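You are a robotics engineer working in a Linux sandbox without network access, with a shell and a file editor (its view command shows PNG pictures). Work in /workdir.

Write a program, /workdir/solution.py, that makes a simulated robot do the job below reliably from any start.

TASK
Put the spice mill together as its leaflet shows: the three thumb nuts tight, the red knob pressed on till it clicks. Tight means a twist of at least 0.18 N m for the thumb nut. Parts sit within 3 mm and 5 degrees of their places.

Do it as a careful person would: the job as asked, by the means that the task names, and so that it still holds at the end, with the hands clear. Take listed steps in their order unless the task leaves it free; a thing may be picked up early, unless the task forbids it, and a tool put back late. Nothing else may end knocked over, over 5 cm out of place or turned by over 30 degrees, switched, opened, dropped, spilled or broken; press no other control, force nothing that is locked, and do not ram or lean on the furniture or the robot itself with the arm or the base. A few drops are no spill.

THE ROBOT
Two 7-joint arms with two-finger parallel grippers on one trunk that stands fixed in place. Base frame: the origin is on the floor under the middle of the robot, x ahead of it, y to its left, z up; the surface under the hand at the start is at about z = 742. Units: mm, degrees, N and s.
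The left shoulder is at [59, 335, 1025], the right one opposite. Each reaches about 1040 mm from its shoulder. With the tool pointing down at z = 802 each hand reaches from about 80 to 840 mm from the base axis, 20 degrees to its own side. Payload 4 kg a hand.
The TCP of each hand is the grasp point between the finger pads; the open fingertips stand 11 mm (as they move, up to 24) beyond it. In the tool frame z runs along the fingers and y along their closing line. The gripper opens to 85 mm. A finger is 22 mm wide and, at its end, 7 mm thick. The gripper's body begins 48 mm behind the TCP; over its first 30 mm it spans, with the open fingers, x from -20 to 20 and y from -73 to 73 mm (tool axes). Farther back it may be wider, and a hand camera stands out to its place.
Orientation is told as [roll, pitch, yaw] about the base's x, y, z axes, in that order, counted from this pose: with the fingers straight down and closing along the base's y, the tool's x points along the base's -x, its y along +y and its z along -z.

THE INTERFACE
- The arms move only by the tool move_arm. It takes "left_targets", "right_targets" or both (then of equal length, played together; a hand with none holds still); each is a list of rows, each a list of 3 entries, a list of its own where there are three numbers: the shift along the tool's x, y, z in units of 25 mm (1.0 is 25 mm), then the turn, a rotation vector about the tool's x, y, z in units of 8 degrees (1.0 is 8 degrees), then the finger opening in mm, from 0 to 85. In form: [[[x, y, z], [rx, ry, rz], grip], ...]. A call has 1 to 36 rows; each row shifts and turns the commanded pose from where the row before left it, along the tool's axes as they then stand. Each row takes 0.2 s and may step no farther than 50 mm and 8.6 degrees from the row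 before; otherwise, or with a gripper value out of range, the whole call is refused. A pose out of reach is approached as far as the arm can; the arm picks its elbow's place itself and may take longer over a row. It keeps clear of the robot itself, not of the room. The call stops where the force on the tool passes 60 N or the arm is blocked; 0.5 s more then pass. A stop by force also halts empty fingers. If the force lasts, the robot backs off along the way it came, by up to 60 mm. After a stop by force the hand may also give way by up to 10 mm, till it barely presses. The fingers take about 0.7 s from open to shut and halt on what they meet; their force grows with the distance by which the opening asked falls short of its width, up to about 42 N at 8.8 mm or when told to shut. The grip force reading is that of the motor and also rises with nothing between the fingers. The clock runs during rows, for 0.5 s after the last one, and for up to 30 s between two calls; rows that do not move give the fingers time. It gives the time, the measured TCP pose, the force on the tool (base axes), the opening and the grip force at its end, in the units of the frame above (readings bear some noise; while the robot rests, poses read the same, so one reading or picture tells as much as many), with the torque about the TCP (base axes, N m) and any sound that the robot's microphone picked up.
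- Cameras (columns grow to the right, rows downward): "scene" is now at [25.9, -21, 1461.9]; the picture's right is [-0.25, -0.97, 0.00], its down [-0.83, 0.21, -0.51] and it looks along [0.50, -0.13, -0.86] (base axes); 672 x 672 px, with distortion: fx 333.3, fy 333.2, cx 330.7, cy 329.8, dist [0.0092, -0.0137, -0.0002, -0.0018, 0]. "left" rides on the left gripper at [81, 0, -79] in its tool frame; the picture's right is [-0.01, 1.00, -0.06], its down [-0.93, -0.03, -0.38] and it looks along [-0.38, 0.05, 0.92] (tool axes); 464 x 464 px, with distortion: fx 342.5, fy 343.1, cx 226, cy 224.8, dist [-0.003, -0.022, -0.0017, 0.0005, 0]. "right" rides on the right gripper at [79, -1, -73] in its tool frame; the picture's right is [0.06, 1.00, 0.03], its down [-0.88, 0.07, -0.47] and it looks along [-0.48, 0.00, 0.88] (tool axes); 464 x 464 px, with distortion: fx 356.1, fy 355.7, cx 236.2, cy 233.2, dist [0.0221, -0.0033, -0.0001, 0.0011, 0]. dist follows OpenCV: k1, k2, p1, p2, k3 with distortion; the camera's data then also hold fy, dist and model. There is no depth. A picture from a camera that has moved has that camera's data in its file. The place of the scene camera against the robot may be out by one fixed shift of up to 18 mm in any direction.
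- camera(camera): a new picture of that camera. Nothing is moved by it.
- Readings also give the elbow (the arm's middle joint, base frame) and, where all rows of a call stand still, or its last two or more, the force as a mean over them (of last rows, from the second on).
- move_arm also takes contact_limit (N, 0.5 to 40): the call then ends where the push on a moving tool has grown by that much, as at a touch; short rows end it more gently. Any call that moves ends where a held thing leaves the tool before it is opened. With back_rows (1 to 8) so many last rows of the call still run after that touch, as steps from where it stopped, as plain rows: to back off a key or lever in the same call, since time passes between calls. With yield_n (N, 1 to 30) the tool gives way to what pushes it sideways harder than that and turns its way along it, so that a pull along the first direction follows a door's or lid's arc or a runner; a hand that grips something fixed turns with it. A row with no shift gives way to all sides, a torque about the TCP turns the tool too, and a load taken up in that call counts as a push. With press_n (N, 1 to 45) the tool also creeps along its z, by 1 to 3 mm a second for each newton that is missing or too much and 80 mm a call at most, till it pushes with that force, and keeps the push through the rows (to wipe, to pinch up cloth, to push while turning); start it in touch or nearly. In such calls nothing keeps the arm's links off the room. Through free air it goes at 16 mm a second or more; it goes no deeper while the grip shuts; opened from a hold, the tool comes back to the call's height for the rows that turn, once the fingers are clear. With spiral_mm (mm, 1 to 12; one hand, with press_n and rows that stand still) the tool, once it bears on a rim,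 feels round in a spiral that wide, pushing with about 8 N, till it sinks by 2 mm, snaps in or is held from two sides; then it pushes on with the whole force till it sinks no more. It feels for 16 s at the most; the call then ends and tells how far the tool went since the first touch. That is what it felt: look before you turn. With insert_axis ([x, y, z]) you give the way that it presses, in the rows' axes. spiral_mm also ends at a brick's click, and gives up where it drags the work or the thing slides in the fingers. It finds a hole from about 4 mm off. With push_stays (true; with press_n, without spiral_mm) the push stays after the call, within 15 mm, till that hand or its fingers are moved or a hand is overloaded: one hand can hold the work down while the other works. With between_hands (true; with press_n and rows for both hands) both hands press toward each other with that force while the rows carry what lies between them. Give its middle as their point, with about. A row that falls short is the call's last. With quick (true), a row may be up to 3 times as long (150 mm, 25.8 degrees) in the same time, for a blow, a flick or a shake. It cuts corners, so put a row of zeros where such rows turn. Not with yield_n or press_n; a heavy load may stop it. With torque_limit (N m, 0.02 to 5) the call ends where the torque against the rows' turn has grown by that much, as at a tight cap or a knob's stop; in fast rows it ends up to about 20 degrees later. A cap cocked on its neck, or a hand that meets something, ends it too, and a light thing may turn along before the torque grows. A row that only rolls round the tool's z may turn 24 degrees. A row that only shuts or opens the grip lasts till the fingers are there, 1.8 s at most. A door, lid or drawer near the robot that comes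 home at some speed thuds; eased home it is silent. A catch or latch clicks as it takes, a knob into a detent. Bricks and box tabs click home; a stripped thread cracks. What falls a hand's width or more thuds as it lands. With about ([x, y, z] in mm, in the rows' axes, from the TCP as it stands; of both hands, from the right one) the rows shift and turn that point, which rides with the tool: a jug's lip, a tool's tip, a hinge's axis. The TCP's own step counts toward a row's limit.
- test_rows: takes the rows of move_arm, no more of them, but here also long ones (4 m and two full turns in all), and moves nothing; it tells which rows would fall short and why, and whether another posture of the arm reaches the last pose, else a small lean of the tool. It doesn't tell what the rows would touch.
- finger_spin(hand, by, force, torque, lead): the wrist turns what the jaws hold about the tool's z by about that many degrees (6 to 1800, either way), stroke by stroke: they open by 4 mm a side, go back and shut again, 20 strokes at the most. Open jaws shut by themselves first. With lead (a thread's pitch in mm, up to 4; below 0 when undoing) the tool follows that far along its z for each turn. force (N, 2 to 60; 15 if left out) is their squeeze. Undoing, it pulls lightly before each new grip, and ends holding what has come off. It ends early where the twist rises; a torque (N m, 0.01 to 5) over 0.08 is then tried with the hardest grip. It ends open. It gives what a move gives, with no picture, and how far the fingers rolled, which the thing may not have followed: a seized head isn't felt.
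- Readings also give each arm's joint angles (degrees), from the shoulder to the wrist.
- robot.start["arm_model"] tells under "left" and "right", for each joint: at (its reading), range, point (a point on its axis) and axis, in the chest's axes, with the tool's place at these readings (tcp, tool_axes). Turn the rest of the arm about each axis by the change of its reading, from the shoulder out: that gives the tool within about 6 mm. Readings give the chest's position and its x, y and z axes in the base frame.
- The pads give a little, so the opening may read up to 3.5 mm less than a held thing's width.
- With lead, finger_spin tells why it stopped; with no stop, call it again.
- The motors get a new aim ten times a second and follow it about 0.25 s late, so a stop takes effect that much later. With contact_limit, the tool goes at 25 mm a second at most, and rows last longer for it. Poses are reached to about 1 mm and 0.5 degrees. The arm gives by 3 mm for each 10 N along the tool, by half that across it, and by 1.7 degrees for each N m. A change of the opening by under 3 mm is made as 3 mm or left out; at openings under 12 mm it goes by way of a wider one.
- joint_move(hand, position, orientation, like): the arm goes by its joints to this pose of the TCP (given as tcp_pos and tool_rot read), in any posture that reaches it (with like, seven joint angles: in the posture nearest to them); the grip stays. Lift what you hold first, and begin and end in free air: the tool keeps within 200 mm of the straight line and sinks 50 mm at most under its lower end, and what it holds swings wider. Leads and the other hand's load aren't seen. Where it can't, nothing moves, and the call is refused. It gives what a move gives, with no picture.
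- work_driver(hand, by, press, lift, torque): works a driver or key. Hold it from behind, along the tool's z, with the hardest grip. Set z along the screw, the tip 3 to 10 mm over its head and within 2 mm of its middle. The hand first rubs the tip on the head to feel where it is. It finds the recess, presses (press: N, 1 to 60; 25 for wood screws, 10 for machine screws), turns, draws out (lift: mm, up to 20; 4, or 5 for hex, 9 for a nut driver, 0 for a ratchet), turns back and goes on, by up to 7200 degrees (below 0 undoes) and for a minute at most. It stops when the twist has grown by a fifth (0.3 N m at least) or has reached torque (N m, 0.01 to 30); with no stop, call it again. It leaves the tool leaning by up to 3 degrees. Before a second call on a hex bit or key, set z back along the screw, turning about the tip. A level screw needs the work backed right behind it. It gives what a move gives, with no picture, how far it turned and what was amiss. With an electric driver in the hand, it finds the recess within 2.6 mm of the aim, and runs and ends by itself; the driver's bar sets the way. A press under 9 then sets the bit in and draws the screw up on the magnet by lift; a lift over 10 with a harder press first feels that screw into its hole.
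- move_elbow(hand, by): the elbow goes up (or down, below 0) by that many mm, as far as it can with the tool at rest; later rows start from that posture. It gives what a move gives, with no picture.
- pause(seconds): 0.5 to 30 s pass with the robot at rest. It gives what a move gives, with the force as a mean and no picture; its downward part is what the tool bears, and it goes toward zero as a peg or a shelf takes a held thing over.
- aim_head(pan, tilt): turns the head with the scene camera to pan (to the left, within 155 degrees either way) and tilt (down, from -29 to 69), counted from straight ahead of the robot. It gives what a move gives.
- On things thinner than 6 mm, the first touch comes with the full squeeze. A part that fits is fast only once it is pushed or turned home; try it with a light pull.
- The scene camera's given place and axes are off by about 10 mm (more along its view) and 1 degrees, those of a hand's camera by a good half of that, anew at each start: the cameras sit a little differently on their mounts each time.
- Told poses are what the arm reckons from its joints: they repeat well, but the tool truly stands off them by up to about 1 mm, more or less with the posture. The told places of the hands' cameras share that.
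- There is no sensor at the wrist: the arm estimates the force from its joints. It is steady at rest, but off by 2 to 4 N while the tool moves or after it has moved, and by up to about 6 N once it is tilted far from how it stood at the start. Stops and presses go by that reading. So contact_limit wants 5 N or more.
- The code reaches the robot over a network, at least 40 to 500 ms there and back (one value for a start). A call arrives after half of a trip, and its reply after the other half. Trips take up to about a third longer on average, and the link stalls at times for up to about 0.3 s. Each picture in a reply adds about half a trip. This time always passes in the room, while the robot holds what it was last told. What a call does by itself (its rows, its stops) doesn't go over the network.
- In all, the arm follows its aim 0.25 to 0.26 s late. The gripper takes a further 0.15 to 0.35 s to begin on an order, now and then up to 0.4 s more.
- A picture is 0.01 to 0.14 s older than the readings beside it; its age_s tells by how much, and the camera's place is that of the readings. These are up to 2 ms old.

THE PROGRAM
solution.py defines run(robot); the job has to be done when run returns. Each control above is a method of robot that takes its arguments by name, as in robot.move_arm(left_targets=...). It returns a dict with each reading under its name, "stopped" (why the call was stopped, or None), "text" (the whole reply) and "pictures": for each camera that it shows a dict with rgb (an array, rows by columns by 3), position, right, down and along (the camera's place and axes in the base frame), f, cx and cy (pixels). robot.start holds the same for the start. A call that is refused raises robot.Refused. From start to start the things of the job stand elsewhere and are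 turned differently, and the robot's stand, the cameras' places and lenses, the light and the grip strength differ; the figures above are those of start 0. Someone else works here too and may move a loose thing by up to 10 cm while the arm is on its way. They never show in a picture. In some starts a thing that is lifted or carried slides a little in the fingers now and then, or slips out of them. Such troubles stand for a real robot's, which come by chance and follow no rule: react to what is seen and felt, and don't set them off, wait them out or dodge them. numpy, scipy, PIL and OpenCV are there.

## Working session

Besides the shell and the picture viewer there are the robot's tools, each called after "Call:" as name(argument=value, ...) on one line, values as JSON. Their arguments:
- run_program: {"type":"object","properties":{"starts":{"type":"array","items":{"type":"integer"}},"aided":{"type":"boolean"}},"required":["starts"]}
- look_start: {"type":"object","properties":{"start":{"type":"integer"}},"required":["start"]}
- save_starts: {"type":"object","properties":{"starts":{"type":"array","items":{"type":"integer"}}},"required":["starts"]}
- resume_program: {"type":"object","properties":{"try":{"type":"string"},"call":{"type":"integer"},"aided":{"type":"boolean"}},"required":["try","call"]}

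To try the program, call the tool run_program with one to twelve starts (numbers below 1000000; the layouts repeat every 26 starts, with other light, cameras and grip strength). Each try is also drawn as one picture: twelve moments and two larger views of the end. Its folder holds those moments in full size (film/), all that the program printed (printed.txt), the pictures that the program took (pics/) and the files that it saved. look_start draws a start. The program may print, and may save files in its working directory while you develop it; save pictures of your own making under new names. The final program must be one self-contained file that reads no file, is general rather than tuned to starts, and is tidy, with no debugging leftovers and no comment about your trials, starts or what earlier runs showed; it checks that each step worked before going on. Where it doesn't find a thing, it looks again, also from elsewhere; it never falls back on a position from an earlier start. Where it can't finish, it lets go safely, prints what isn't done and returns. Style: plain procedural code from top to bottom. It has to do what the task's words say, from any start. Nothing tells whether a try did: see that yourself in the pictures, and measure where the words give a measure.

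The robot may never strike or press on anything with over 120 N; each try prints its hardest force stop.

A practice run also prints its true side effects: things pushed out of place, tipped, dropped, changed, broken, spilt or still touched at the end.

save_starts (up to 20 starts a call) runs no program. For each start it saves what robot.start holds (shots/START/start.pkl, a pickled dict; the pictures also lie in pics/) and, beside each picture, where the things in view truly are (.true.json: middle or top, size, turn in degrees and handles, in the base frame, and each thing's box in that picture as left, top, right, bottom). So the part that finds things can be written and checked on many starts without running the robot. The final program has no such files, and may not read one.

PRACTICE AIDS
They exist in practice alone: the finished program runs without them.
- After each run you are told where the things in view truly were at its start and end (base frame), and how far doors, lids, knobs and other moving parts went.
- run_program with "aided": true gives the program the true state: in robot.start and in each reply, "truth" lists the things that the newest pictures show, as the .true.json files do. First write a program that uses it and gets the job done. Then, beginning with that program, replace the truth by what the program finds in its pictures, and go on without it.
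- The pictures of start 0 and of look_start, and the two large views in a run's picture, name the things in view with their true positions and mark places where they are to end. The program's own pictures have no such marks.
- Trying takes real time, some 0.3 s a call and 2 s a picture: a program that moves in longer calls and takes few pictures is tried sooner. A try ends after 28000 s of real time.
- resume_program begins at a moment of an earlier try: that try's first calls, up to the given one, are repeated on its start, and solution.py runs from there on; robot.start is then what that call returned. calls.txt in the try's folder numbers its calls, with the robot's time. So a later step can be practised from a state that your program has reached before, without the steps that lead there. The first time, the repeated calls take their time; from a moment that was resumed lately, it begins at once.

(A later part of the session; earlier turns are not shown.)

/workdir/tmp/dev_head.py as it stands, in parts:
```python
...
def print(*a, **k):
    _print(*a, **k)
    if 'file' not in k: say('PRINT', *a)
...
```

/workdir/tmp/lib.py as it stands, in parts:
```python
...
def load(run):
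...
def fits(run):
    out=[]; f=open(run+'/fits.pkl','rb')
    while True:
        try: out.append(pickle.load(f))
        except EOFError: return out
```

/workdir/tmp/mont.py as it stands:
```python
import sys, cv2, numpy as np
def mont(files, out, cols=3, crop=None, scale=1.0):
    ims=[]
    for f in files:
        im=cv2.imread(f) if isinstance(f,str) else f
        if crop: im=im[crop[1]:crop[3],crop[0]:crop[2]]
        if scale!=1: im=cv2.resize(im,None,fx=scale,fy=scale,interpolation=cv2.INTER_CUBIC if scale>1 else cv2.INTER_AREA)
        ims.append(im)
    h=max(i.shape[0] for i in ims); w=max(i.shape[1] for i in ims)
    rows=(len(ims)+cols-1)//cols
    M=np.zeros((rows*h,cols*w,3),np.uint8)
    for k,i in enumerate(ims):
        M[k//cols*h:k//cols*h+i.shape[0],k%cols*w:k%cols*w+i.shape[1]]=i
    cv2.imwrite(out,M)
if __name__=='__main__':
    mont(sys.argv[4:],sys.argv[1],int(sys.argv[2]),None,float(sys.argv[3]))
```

View /workdir/tmp/m.png

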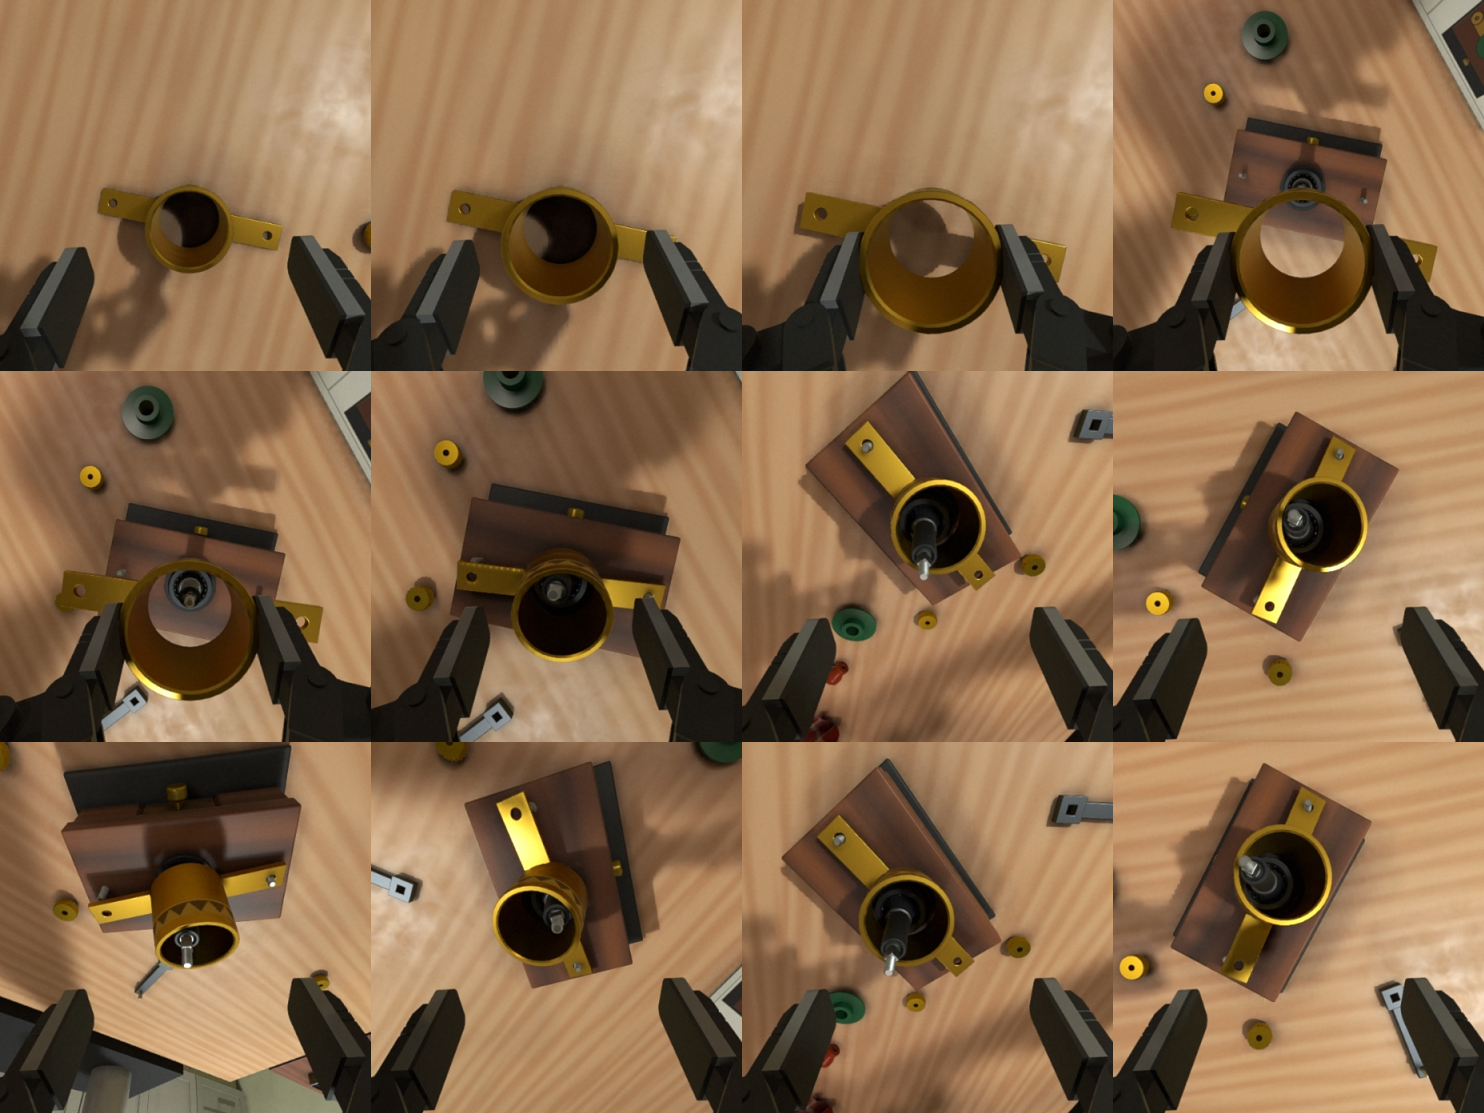

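Call:
run_program(starts=[13,14,16], aided=true)

```text
start 13: the program ran to its end; ended at 1752 s after 637 calls; force stops 0; side effects: none; picture: runs/033_start13/film.png
truly, at the start (base frame, mm): spice mill body middle [582.0, -72.0, 814.0], turned 139.0 degrees; mill drawer middle [458.0, 250.0, 755.0], turned 103.0 degrees; grinding ring middle [772.0, 302.0, 747.0], turned -85.0 degrees; grinding cone middle [726.0, -14.0, 753.0], turned -135.0 degrees; brass hopper middle [715.0, -344.0, 766.0], turned 1.0 degrees; spindle sleeve middle [715.0, 243.0, 758.0], turned -57.0 degrees; hopper cover middle [628.0, 110.0, 748.0], turned -21.0 degrees; crank middle [407.0, -178.0, 749.0], turned -171.0 degrees; thumb nut middle [437.0, -29.0, 745.0], turned -28.0 degrees; thumb nut middle [562.0, -366.0, 745.0], turned 96.0 degrees; thumb nut middle [535.0, 80.0, 745.0], turned -59.0 degrees; crank knob middle [644.0, 209.0, 750.0], turned -125.0 degrees; spice mill leaflet middle [895.0, 65.0, 862.0], turned -90.0 degrees; red napkin middle [667.0, 441.0, 763.0], its own corners [[715.0, 533.0, 740.0], [645.0, 470.0, 739.0], [653.0, 328.0, 739.0], [721.0, 480.0, 739.0]], 17% lying open
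truly, at the end (base frame, mm): spice mill body middle [581.0, -72.0, 814.0], turned 138.0 degrees; brass hopper middle [574.0, -80.0, 827.0], turned 139.0 degrees; hopper cover middle [574.0, -79.0, 857.0], turned -141.0 degrees; crank middle [546.0, -54.0, 879.0], turned 138.0 degrees; thumb nut middle [624.0, -123.0, 811.0], turned -176.0 degrees; thumb nut middle [575.0, -80.0, 885.0], turned -156.0 degrees; thumb nut middle [525.0, -36.0, 811.0], turned -26.0 degrees; crank knob middle [516.0, -27.0, 893.0], turned 123.0 degrees; red napkin middle [667.0, 441.0, 763.0], its own corners [[715.0, 533.0, 740.0], [645.0, 470.0, 739.0], [653.0, 328.0, 739.0], [721.0, 480.0, 739.0]], 17% lying open; spice mill leaflet middle [895.0, 65.0, 862.0], turned -90.0 degrees
Setback: the drawer is no longer where it was
Setback: the nut is not in the fingers
The mill is put together: the three nuts are tight and the knob has clicked.

start 14: the program ran to its end; ended at 704 s after 373 calls; force stops 2, the hardest at 75 N; side effects: none; picture: runs/033_start14/film.png
truly, at the start (base frame, mm): spice mill body middle [500.0, -56.0, 812.0], turned 28.0 degrees; mill drawer middle [429.0, 202.0, 751.0], turned -87.0 degrees; grinding ring middle [749.0, -4.0, 743.0], turned -68.0 degrees; grinding cone middle [670.0, 152.0, 749.0], turned 141.0 degrees; brass hopper middle [722.0, -360.0, 762.0], turned -7.0 degrees; spindle sleeve middle [887.0, 177.0, 754.0], turned 38.0 degrees; hopper cover middle [789.0, 292.0, 743.0], turned -179.0 degrees; crank middle [448.0, -393.0, 745.0], turned 151.0 degrees; thumb nut middle [674.0, -16.0, 741.0], turned -150.0 degrees; thumb nut middle [655.0, -258.0, 741.0], turned -37.0 degrees; thumb nut middle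 [659.0, -162.0, 741.0], turned -17.0 degrees; crank knob middle [605.0, 141.0, 746.0], turned -152.0 degrees; red napkin middle [657.0, 391.0, 758.0], its own corners [[704.0, 484.0, 735.0], [635.0, 420.0, 734.0], [645.0, 278.0, 734.0], [711.0, 432.0, 734.0]], 17% lying open
truly, at the end (base frame, mm): spice mill body middle [500.0, -56.0, 812.0], turned 28.0 degrees; grinding ring middle [495.0, -48.0, 806.0], turned -175.0 degrees; grinding cone middle [495.0, -47.0, 812.0], turned -115.0 degrees; brass hopper middle [722.0, -360.0, 762.0], turned -7.0 degrees; spindle sleeve middle [899.0, 212.0, 754.0], turned 22.0 degrees; hopper cover middle [789.0, 292.0, 743.0], turned -179.0 degrees; crank middle [448.0, -393.0, 745.0], turned 151.0 degrees; thumb nut middle [674.0, -16.0, 741.0], turned -150.0 degrees; thumb nut middle [655.0, -258.0, 741.0], turned -37.0 degrees; thumb nut middle [659.0, -162.0, 741.0], turned -17.0 degrees; crank knob middle [603.0, 144.0, 746.0], turned 152.0 degrees; red napkin middle [657.0, 391.0, 758.0], its own corners [[704.0, 484.0, 735.0], [635.0, 420.0, 734.0], [645.0, 278.0, 734.0], [711.0, 432.0, 734.0]], 17% lying open; spice mill leaflet middle [824.0, -16.0, 857.0], turned -122.0 degrees
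Setback: the right hand did not get where it should: stopped in row 7 (right hand): the held thing left the tool; the commanded pose is now the measured one
Setback: the fingers met something beside the sleeve
Setback: the fingers met something beside the sleeve
Setback: the fingers met something beside the sleeve
Setback: the fingers met something beside the sleeve
Setback: the sleeve is no longer where it was
Setback: the sleeve is no longer where it was
Setback: the fingers met something beside the sleeve
Stopped at fitting the sleeve: it went wrong too often. Not done: fitting the sleeve, fitting the hopper, screwing the first nut on, tightening the first nut, screwing the second nut on, tightening the second nut, fitting the cover, fitting the crank, screwing the top nut on, squaring the crank, tightening the top nut, pressing the knob on, checking that the top nut is still tight

start 16: the program ran to its end; ended at 411 s after 206 calls; force stops 0; side effects: none; picture: runs/033_start16/film.png
truly, at the start (base frame, mm): spice mill body middle [703.0, -11.0, 821.0], turned 107.0 degrees; mill drawer middle [517.0, 83.0, 765.0], turned -52.0 degrees; grinding ring middle [395.0, -105.0, 757.0], turned -83.0 degrees; grinding cone middle [832.0, 175.0, 763.0], turned -134.0 degrees; brass hopper middle [749.0, -310.0, 775.0], turned 79.0 degrees; spindle sleeve middle [506.0, 291.0, 767.0], turned 143.0 degrees; hopper cover middle [546.0, -88.0, 757.0], turned -132.0 degrees; crank middle [454.0, -366.0, 759.0], turned -43.0 degrees; thumb nut middle [557.0, -204.0, 755.0], turned 73.0 degrees; thumb nut middle [676.0, -237.0, 755.0], turned 143.0 degrees; thumb nut middle [645.0, 144.0, 755.0], turned 43.0 degrees; crank knob middle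 [697.0, 191.0, 760.0], turned -120.0 degrees
truly, at the end (base frame, mm): spice mill body middle [532.0, -74.0, 821.0], turned 100.0 degrees; mill drawer middle [549.0, 128.0, 765.0], turned -126.0 degrees; grinding ring middle [395.0, -105.0, 757.0], turned -83.0 degrees; grinding cone middle [832.0, 175.0, 763.0], turned -134.0 degrees; brass hopper middle [749.0, -310.0, 775.0], turned 79.0 degrees; spindle sleeve middle [506.0, 291.0, 767.0], turned 143.0 degrees; hopper cover middle [440.0, 158.0, 757.0], turned -128.0 degrees; crank middle [454.0, -366.0, 759.0], turned -43.0 degrees; thumb nut middle [557.0, -204.0, 755.0], turned 73.0 degrees; thumb nut middle [676.0, -237.0, 755.0], turned 143.0 degrees; thumb nut middle [645.0, 144.0, 755.0], turned 43.0 degrees; crank knob middle [697.0, 191.0, 760.0], turned -120.0 degrees; red napkin middle [738.0, 378.0, 773.0], its own corners [[793.0, 466.0, 750.0], [718.0, 410.0, 749.0], [714.0, 267.0, 749.0], [795.0, 413.0, 749.0]], 17% lying open; spice mill leaflet middle [914.0, -140.0, 873.0], turned -97.0 degrees
Stopped at putting the drawer in: the drawer cannot be held the way it has to go on. Not done: putting the drawer in, fitting the ring, fitting the cone, fitting the sleeve, fitting the hopper, screwing the first nut on, tightening the first nut, screwing the second nut on, tightening the second nut, fitting the cover, fitting the crank, screwing the top nut on, squaring the crank, tightening the top nut, pressing the knob on, checking that the top nut is still tight
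```

```bash
cd /workdir && P=runs/033_start14; python3 tmp/mont.py tmp/m.png 3 0.75 $P/pics/000_scene.png runs/032_start15/pics/000_scene.png runs/033_start16/pics/000_scene.png runs/032_start17/pics/000_scene.png runs/032_start18/pics/000_scene.png runs/032_start13/pics/000_scene.png; sed -n '/DONE stack cone/,$p' $P/log.txt | grep -v "fit .* inspect\|fit_leaning" | cut -c1-330 | head -70
```

```text
 211  424 DONE stack cone
 213  429   fit 70 look_at sleeve 0.64 [-0.14 -0.03 -0.03] [ 0. -0.  0.] true [-0.2  0.1  0.1] tilt 0
 213  429   fit 71 look_at sleeve 0.64 [-0.    0.01 -0.06] [ 0. -0.  0.] true [-0.2  0.1  0.1] tilt 0
 215  431    > move_arm {} stops so far: 1, the hardest at 71 N | stopped in row 4 (left hand): the force on the tool passed its limit at 71 N (the readings are from after the stop); the commanded pose is now the measured one [-3.1, 1.0, 0.6]
 216  432   fit 72 look_at sleeve 0.64 [-0.4   0.01 -0.05] [ 0. -0.  0.] true [-2.2 -1.5  0.2] tilt 0
 216  432   fit 73 look_at sleeve 0.41 [-0.04 -0.01 -0.13] [0. 0. 0.] true [-2.1 -1.5  0.3] tilt 0
 217  432    > move_arm {'contact_limit': 6.0} stops so far: 1, the hardest at 71 N | stopped in row 2 (left hand): touch [-3.2, 2.0, 1.4]
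 218  433    > move_arm {'contact_limit': 6.0} stops so far: 1, the hardest at 71 N | stopped in row 9 (left hand): touch [-2.5, 2.6, 1.3]
 218  435 PRINT Setback: the fingers met something beside the sleeve
 219  435    > move_arm {} stops so far: 1, the hardest at 71 N [1.9, 1.2, -0.6]
 220  437    > move_arm {} stops so far: 1, the hardest at 71 N [0.0, 0.8, -1.3]
 221  439    > move_arm {} stops so far: 1, the hardest at 71 N [1.6, -0.9, -1.1]
 223  442    > move_arm {} stops so far: 1, the hardest at 71 N [0.1, 0.3, 0.5]
 225  444    > move_arm {} stops so far: 1, the hardest at 71 N [0.6, 0.4, -1.0]
 226  447 finds [(0.61, [887.0, 177.0, 754.0], 0), (0.61, [887.0, 177.0, 754.0], 0), (0.38, [831.0, 140.0, 742.0], 90), (0.38, [831.0, 140.0, 742.0], 90), (0.23, [829.0, 112.0, 742.0], 90), (0.23, [829.0, 112.0, 742.0], 90)]
 227  447    > move_arm {} stops so far: 1, the hardest at 71 N [-1.0, 0.7, -0.5]
 229  453    > move_arm {} stops so far: 1, the hardest at 71 N [0.8, -0.3, 0.5]
 230  456    > move_elbow {'hand': 'left', 'by': 20.665117868309153} stops so far: 1, the hardest at 71 N [0.4, 1.2, 0.6]
 232  458    > move_arm {} stops so far: 1, the hardest at 71 N [0.4, 0.8, 1.2]
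 234  461    > move_arm {} stops so far: 1, the hardest at 71 N [-0.9, 0.0, 0.7]
 235  464    > move_elbow {'hand': 'left', 'by': 24.734931736562885} stops so far: 1, the hardest at 71 N [0.9, -1.1, 0.8]
 236  466 inspect sleeve 0.49 0.0 true [-0.   0.3  0.2] tilt 0
 237  466    > move_arm {} stops so far: 1, the hardest at 71 N [-0.9, 0.4, -0.1]
 238  471   fit 79 look_at sleeve 0.60 [-0.13  0.24  0.01] [-0.  0. -0.] true [0.1 0.  0.2] tilt 0
 238  471   fit 80 look_at sleeve 0.60 [ 0.   -0.    0.03] [-0.  0. -0.] true [0.1 0.  0.2] tilt 0
 239  471    > move_arm {} stops so far: 1, the hardest at 71 N [-15.5, 1.2, 12.7]
 240  473    > move_arm {} stops so far: 2, the hardest at 75 N | stopped in row 4 (left hand): the force on the tool passed its limit at 75 N (the readings are from after the stop); the commanded pose is now the measured one [0.4, 0.5, -0.4]
 241  474   fit 81 look_at sleeve 0.34 [-0.12  0.15  0.04] [-0. -0. -0.] true [-1.4 -4.9  0.1] tilt 0
 241  474   fit 82 look_at sleeve 0.20 [-0.04  0.01  0.14] [-0. -0. -0.] true [-1.3 -4.9 -0. ] tilt 0
 242  474    > move_arm {'contact_limit': 6.0} stops so far: 2, the hardest at 75 N | stopped in row 1 (left hand): touch [-4.3, -0.6, 0.4]
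 243  475    > move_arm {'contact_limit': 6.0} stops so far: 2, the hardest at 75 N | stopped in row 4 (left hand): touch [-2.4, 1.2, 0.3]
 244  476    > move_arm {'contact_limit': 6.0} stops so far: 2, the hardest at 75 N | stopped in row 6 (left hand): touch [-3.1, 1.0, 1.0]
 245  478    > move_arm {'contact_limit': 6.0} stops so far: 2, the hardest at 75 N | stopped in row 5 (left hand): touch [-2.3, -0.2, 1.0]
 245  480 PRINT Setback: the fingers met something beside the sleeve
 246  480    > move_arm {} stops so far: 2, the hardest at 75 N [-0.3, -0.5, 0.5]
 247  481    > move_arm {} stops so far: 2, the hardest at 75 N [0.7, 1.2, -1.9]
 248  483    > move_arm {} stops so far: 2, the hardest at 75 N [0.2, 0.8, 1.4]
 250  487    > move_arm {} stops so far: 2, the hardest at 75 N [0.4, -0.5, 0.5]
 252  488    > move_arm {} stops so far: 2, the hardest at 75 N [0.1, -0.1, -0.2]
 253  491 finds [(0.58, [887.0, 177.0, 754.0], 0), (0.58, [887.0, 177.0, 754.0], 0), (0.37, [830.0, 147.0, 742.0], 90), (0.37, [830.0, 147.0, 742.0], 90), (0.3, [894.0, -79.0, 742.0], 90), (0.3, [894.0, -79.0, 742.0], 90)]
 254  491    > move_arm {} stops so far: 2, the hardest at 75 N [0.7, 0.1, -0.1]
 255  497    > move_elbow {'hand': 'left', 'by': 22.64467448986784} stops so far: 2, the hardest at 75 N [-1.4, 0.4, -0.6]
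 257  498    > move_arm {} stops so far: 2, the hardest at 75 N [-0.6, -0.6, -0.6]
 259  502    > move_arm {} stops so far: 2, the hardest at 75 N [0.2, 0.7, 0.8]
 261  505    > move_arm {} stops so far: 2, the hardest at 75 N [-0.1, -0.4, -0.6]
 262  509    > move_elbow {'hand': 'left', 'by': 24.820476831572705} stops so far: 2, the hardest at 75 N [-0.2, 0.5, -0.4]
 263  510 inspect sleeve 0.44 0.0 true [ 0.1  0.1 -0. ] tilt 0
 264  510    > move_arm {} stops so far: 2, the hardest at 75 N [-2.1, 0.4, -0.4]
 265  516    > move_elbow {'hand': 'left', 'by': 23.550931366569785} stops so far: 2, the hardest at 75 N [-0.6, 1.1, -0.9]
 266  517   fit 88 look_at sleeve 0.47 [ 0.27  0.2  -0.02] [-0.  0.  0.] true [-0.2 -0.1 -0. ] tilt 0
 266  517   fit 89 look_at sleeve 0.48 [ 0.05  0.06 -0.09] [-0.  0.  0.] true [-0.2 -0.2  0.1] tilt 0
 267  517    > move_arm {} stops so far: 2, the hardest at 75 N [-7.7, -0.3, 3.8]
 268  519    > move_arm {} stops so far: 3, the hardest at 75 N | stopped in row 5 (left hand): the arm was blocked (hand on something outside); the commanded pose is now the measured one [-7.3, 1.4, 1.8]
 269  521   fit 90 look_at sleeve 0.43 [-0.24 -0.04 -0.01] [-0.  0.  0.] true [ 0.  -0.1  0.1] tilt 0
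 269  521   fit 91 look_at sleeve 0.47 [ 0.08 -0.03 -0.06] [-0.  0. -0.] true [-0.1 -0.1  0.1] tilt 0
 270  521    > move_arm {'contact_limit': 6.0} stops so far: 3, the hardest at 75 N | stopped in row 3 (left hand): touch [-1.9, 1.2, 0.6]
 271  523    > move_arm {'contact_limit': 6.0} stops so far: 3, the hardest at 75 N | stopped in row 7 (left hand): touch [-2.7, 1.1, 0.0]
 271  525 PRINT Setback: the fingers met something beside the sleeve
 272  525    > move_arm {} stops so far: 3, the hardest at 75 N [0.3, 0.0, -1.0]
 273  526    > move_arm {} stops so far: 3, the hardest at 75 N [-0.8, 0.9, -0.6]
 274  528    > move_arm {} stops so far: 3, the hardest at 75 N [0.8, 1.1, 0.5]
 276  532    > move_arm {} stops so far: 3, the hardest at 75 N [-0.4, 1.4, -0.9]
 278  534    > move_arm {} stops so far: 3, the hardest at 75 N [-0.3, -0.2, -1.1]
 279  536 finds [(0.57, [887.0, 177.0, 754.0], 0), (0.57, [887.0, 177.0, 754.0], 0), (0.37, [830.0, 147.0, 742.0], 90), (0.37, [830.0, 147.0, 742.0], 90), (0.26, [894.0, -77.0, 742.0], 90), (0.26, [894.0, -77.0, 742.0], 90)]
 280  536    > move_arm {} stops so far: 3, the hardest at 75 N [0.0, 0.1, -1.2]
 282  542    > move_arm {} stops so far: 3, the hardest at 75 N [-0.1, -0.3, 0.4]
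 284  546    > move_arm {} stops so far: 3, the hardest at 75 N [-0.3, 1.1, -0.8]
 286  549    > move_arm {} stops so far: 3, the hardest at 75 N [0.6, -0.3, 0.6]
 287  553    > move_elbow {'hand': 'left', 'by': 22.311583743431584} stops so far: 3, the hardest at 75 N [0.6, -0.7, 1.5]
 288  554 inspect sleeve 0.49 0.0 true [-0.   0.2  0.2] tilt 0
```

View /workdir/tmp/m.png

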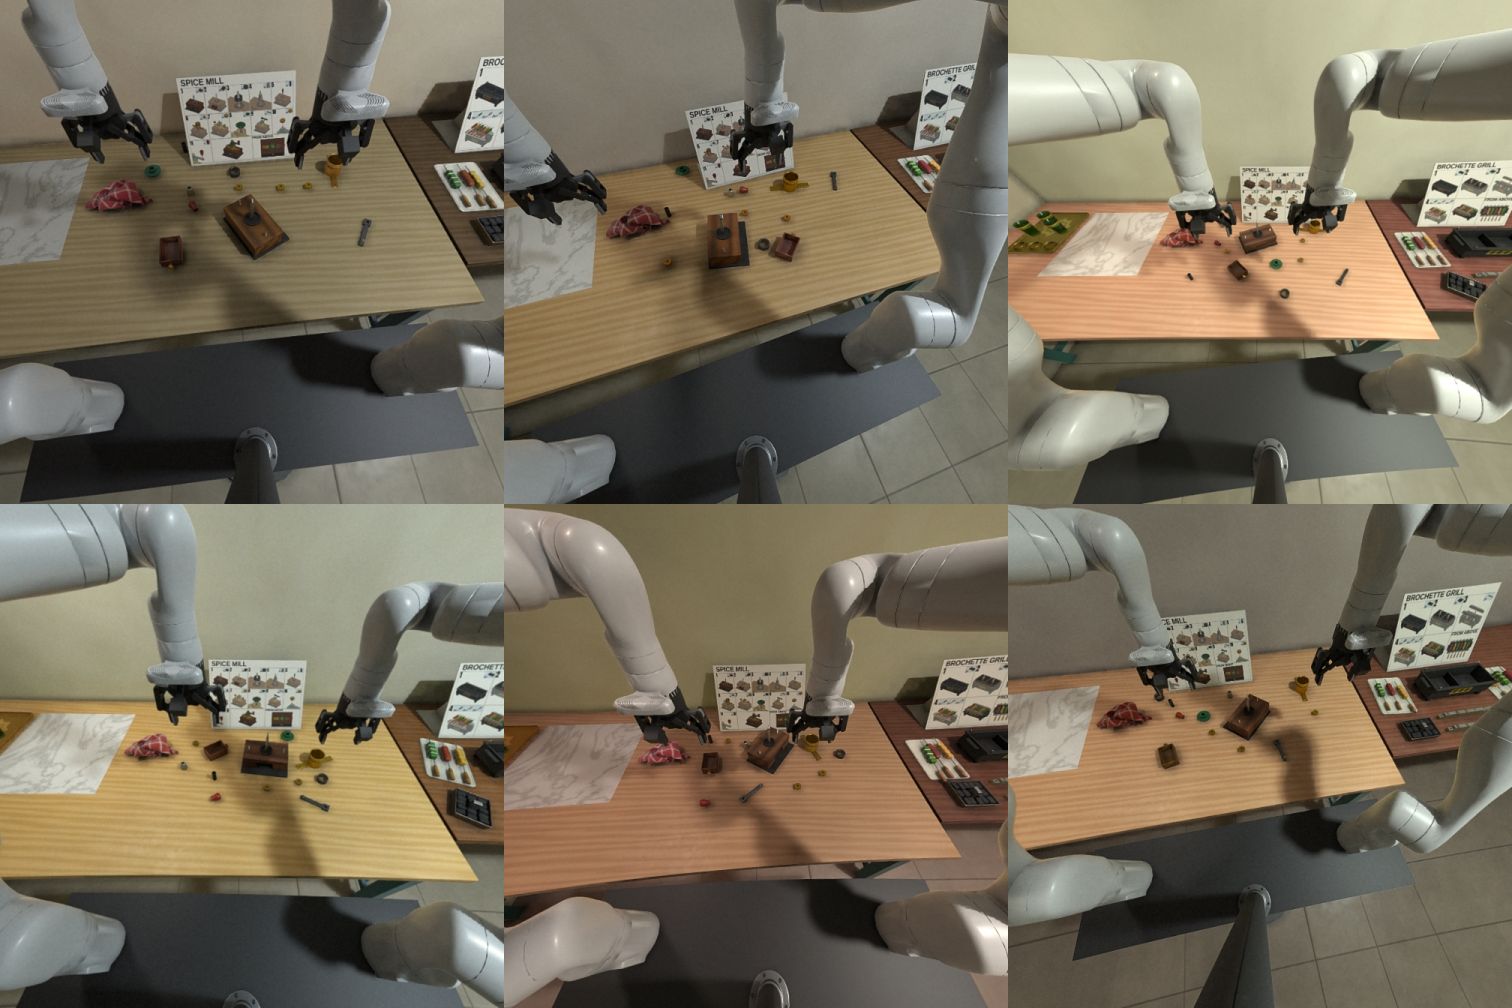

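```bash
cd /workdir && python3 - <<'EOF'
import glob,json,pickle,sys
exec(open('tmp/lib.py').read())
seen={}
for run in sorted(glob.glob('runs/02[6-9]_*')+glob.glob('runs/033_*')):
    s=int(run.split('start')[1])
    for f in fits(run):
        for t in f['truth']:
            if 'leaflet' in t['name'] and 'spice' in t['name']: seen[s]=t
for f in glob.glob('shots/*/pics/*.true.json'):
    d=json.load(open(f)); d=d if isinstance(d,list) else d.get('things',d)
    for t in d:
        if 'spice mill leaflet' in t['name']: seen.setdefault(int(f.split('/')[1]),t)
for s in sorted(seen): print(s,{k:v for k,v in seen[s].items() if k not in('name','box')})
EOF
grep -n "^21[2-8] \|^23[7-9] \|^24[0-5] " runs/033_start14/joints.txt | cut -c1-200; P=runs/033_start14; ls $P/f0[78]*; python3 tmp/mont.py tmp/m.png 4 0.8 $(ls $P/pics/*.png | sed -n '4p;13,20p') $(ls $P/pics/*.png | sed -n '64,66p')
```

```text
0 {'centre': [926.0, -34.0, 879.0], 'size': [434.0, 199.0, 274.0], 'yaw': -91.0, 'tilt': 0, 'foot_top_z': [742.0, 1016.0]}
1 {'centre': [960.0, -22.0, 872.0], 'size': [421.0, 193.0, 266.0], 'yaw': -83.0, 'tilt': 0, 'foot_top_z': [739.0, 1004.0]}
2 {'centre': [955.0, 23.0, 857.0], 'size': [401.0, 184.0, 254.0], 'yaw': -87.0, 'tilt': 0, 'foot_top_z': [731.0, 984.0]}
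3 {'centre': [931.0, 117.0, 859.0], 'size': [390.0, 179.0, 246.0], 'yaw': -82.0, 'tilt': 0, 'foot_top_z': [736.0, 982.0]}
4 {'centre': [880.0, -119.0, 885.0], 'size': [438.0, 201.0, 277.0], 'yaw': -90.0, 'tilt': 0, 'foot_top_z': [747.0, 1024.0]}
5 {'centre': [972.0, -134.0, 870.0], 'size': [388.0, 178.0, 245.0], 'yaw': -95.0, 'tilt': 0, 'foot_top_z': [748.0, 993.0]}
6 {'centre': [934.0, 7.0, 874.0], 'size': [442.0, 203.0, 279.0], 'yaw': -83.0, 'tilt': 0, 'foot_top_z': [734.0, 1013.0]}
7 {'centre': [956.0, -30.0, 862.0], 'size': [413.0, 189.0, 261.0], 'yaw': -89.0, 'tilt': 0, 'foot_top_z': [731.0, 992.0]}
8 {'centre': [942.0, -136.0, 889.0], 'size': [447.0, 205.0, 282.0], 'yaw': -95.0, 'tilt': 0, 'foot_top_z': [748.0, 1030.0]}
9 {'centre': [970.0, 57.0, 887.0], 'size': [449.0, 206.0, 284.0], 'yaw': -84.0, 'tilt': 0, 'foot_top_z': [745.0, 1029.0]}
10 {'centre': [887.0, -99.0, 880.0], 'size': [439.0, 201.0, 277.0], 'yaw': -90.0, 'tilt': 0, 'foot_top_z': [742.0, 1019.0]}
11 {'centre': [921.0, -108.0, 863.0], 'size': [398.0, 182.0, 251.0], 'yaw': -94.0, 'tilt': 0, 'foot_top_z': [738.0, 989.0]}
12 {'centre': [933.0, -115.0, 885.0], 'size': [435.0, 199.0, 275.0], 'yaw': -93.0, 'tilt': 0, 'foot_top_z': [748.0, 1022.0]}
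13 {'centre': [895.0, 65.0, 862.0], 'size': [391.0, 179.0, 247.0], 'yaw': -90.0, 'tilt': 0, 'foot_top_z': [739.0, 985.0]}
14 {'centre': [826.0, -12.0, 857.0], 'size': [390.0, 179.0, 246.0], 'yaw': -121.0, 'tilt': 0, 'foot_top_z': [734.0, 980.0]}
16 {'centre': [914.0, -140.0, 873.0], 'size': [395.0, 181.0, 250.0], 'yaw': -97.0, 'tilt': 0, 'foot_top_z': [748.0, 998.0]}
27 {'centre': [960.0, -22.0, 872.0], 'size': [421.0, 193.0, 266.0], 'yaw': -83.0, 'tilt': 0, 'foot_top_z': [739.0, 1004.0]}
28 {'centre': [955.0, 22.0, 857.0], 'size': [401.0, 184.0, 254.0], 'yaw': -87.0, 'tilt': 0, 'foot_top_z': [731.0, 984.0]}
29 {'centre': [931.0, 117.0, 859.0], 'size': [390.0, 179.0, 246.0], 'yaw': -82.0, 'tilt': 0, 'foot_top_z': [736.0, 982.0]}
31 {'centre': [972.0, -134.0, 870.0], 'size': [388.0, 178.0, 245.0], 'yaw': -95.0, 'tilt': 0, 'foot_top_z': [748.0, 993.0]}
33 {'centre': [956.0, -30.0, 862.0], 'size': [413.0, 189.0, 261.0], 'yaw': -89.0, 'tilt': 0, 'foot_top_z': [731.0, 992.0]}
34 {'centre': [942.0, -136.0, 889.0], 'size': [447.0, 205.0, 282.0], 'yaw': -95.0, 'tilt': 0, 'foot_top_z': [748.0, 1030.0]}
36 {'centre': [887.0, -99.0, 880.0], 'size': [439.0, 201.0, 277.0], 'yaw': -90.0, 'tilt': 0, 'foot_top_z': [742.0, 1019.0]}
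37 {'centre': [921.0, -108.0, 863.0], 'size': [398.0, 182.0, 251.0], 'yaw': -94.0, 'tilt': 0, 'foot_top_z': [738.0, 989.0]}
147:212 move_arm l [880 182 845] [  0  28 150] [  3  69 -11  34  -1  52  25] off [ -3   0 -11   1  12  -1  -4] 705 open 85.2 0.8 F [-0.9, 2.0, 2.0] 
148:214 move_arm l [876 176 856] [  1  28 149] [  3  68 -12  34  -2  53  26] off [ -3   0 -12   0  13  -1  -4] 704 open 34.5 5.8 F [-14.4, -2.0, 10.8] 
149:215 move_arm l [875 174 851] [  3  30 149] [  1  68 -15  36  -3  51  30] off [ -4   1 -15   0  16  -1  -5] 701 open 39.2 0.1 F [-3.1, 1.0, 0.6] 
150:217 move_arm l [872 170 850] [  3  30 148] [  2  68 -14  36  -3  51  29] off [ -4   1 -14   0  16  -1  -5] 700 open 32.0 1.1 F [-3.2, 2.0, 1.4] 
151:218 move_arm l [872 170 850] [  2  30 148] [  2  68 -14  36  -3  51  29] off [ -4   0 -14   0  16  -1  -5] 700 open 32.0 0.8 F [-2.5, 2.6, 1.3] 
163:237 move_arm l [880 180 846] [  0  28 155] [  4  68 -12  36   2  50  18] off [ -4   0 -12   0  13  -1  -4] 701 open 84.8 0.0 F [-0.9, 0.4, -0.1] 
164:239 move_arm l [876 175 859] [  1  28 154] [  4  66 -12  36   2  51  19] off [ -4   0 -12   0  14  -1  -5] 699 open 33.5 5.6 F [-15.5, 1.2, 12.7] 
165:240 move_arm l [873 169 849] [  3  29 153] [  2  67 -15  38   1  49  22] off [ -5   1 -15   0  17  -1  -6] 696 open 47.2 0.2 F [0.4, 0.5, -0.4] 
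166:242 move_arm l [871 169 853] [  2  29 153] [  3  66 -14  38   1  49  21] off [ -5   1 -14   0  16  -1  -6] 695 open 32.8 1.2 F [-4.3, -0.6, 0.4] 
167:243 move_arm l [872 170 854] [  2  29 153] [  3  66 -14  39   1  49  21] off [ -5   0 -14   1  16  -1  -6] 694 open 32.8 1.0 F [-2.4, 1.2, 0.3] 
168:244 move_arm l [871 171 853] [  2  29 154] [  3  66 -14  39   1  49  21] off [ -5   1 -14   0  16  -1  -6] 693 open 32.5 0.8 F [-3.1, 1.0, 1.0] 
169:245 move_arm l [871 171 853] [  2  29 154] [  3  66 -14  39   1  49  21] off [ -4   0 -14   0  16  -1  -6] 694 open 32.5 0.7 F [-2.3, -0.2, 1.0] 
runs/033_start14/f070_look_at_sleeve.jpg
runs/033_start14/f071_look_at_sleeve.jpg
runs/033_start14/f072_look_at_sleeve.jpg
runs/033_start14/f073_look_at_sleeve.jpg
runs/033_start14/f074_inspect_sleeve.jpg
runs/033_start14/f075_inspect_sleeve.jpg
runs/033_start14/f076_fit_leaning_sleeve.jpg
runs/033_start14/f077_fit_leaning_sleeve.jpg
runs/033_start14/f078_fit_leaning_sleeve.jpg
runs/033_start14/f079_look_at_sleeve.jpg
runs/033_start14/f080_look_at_sleeve.jpg
runs/033_start14/f081_look_at_sleeve.jpg
runs/033_start14/f082_look_at_sleeve.jpg
runs/033_start14/f083_inspect_sleeve.jpg
runs/033_start14/f084_inspect_sleeve.jpg
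runs/033_start14/f085_fit_leaning_sleeve.jpg
runs/033_start14/f086_fit_leaning_sleeve.jpg
runs/033_start14/f087_fit_leaning_sleeve.jpg
runs/033_start14/f088_look_at_sleeve.jpg
runs/033_start14/f089_look_at_sleeve.jpg
```

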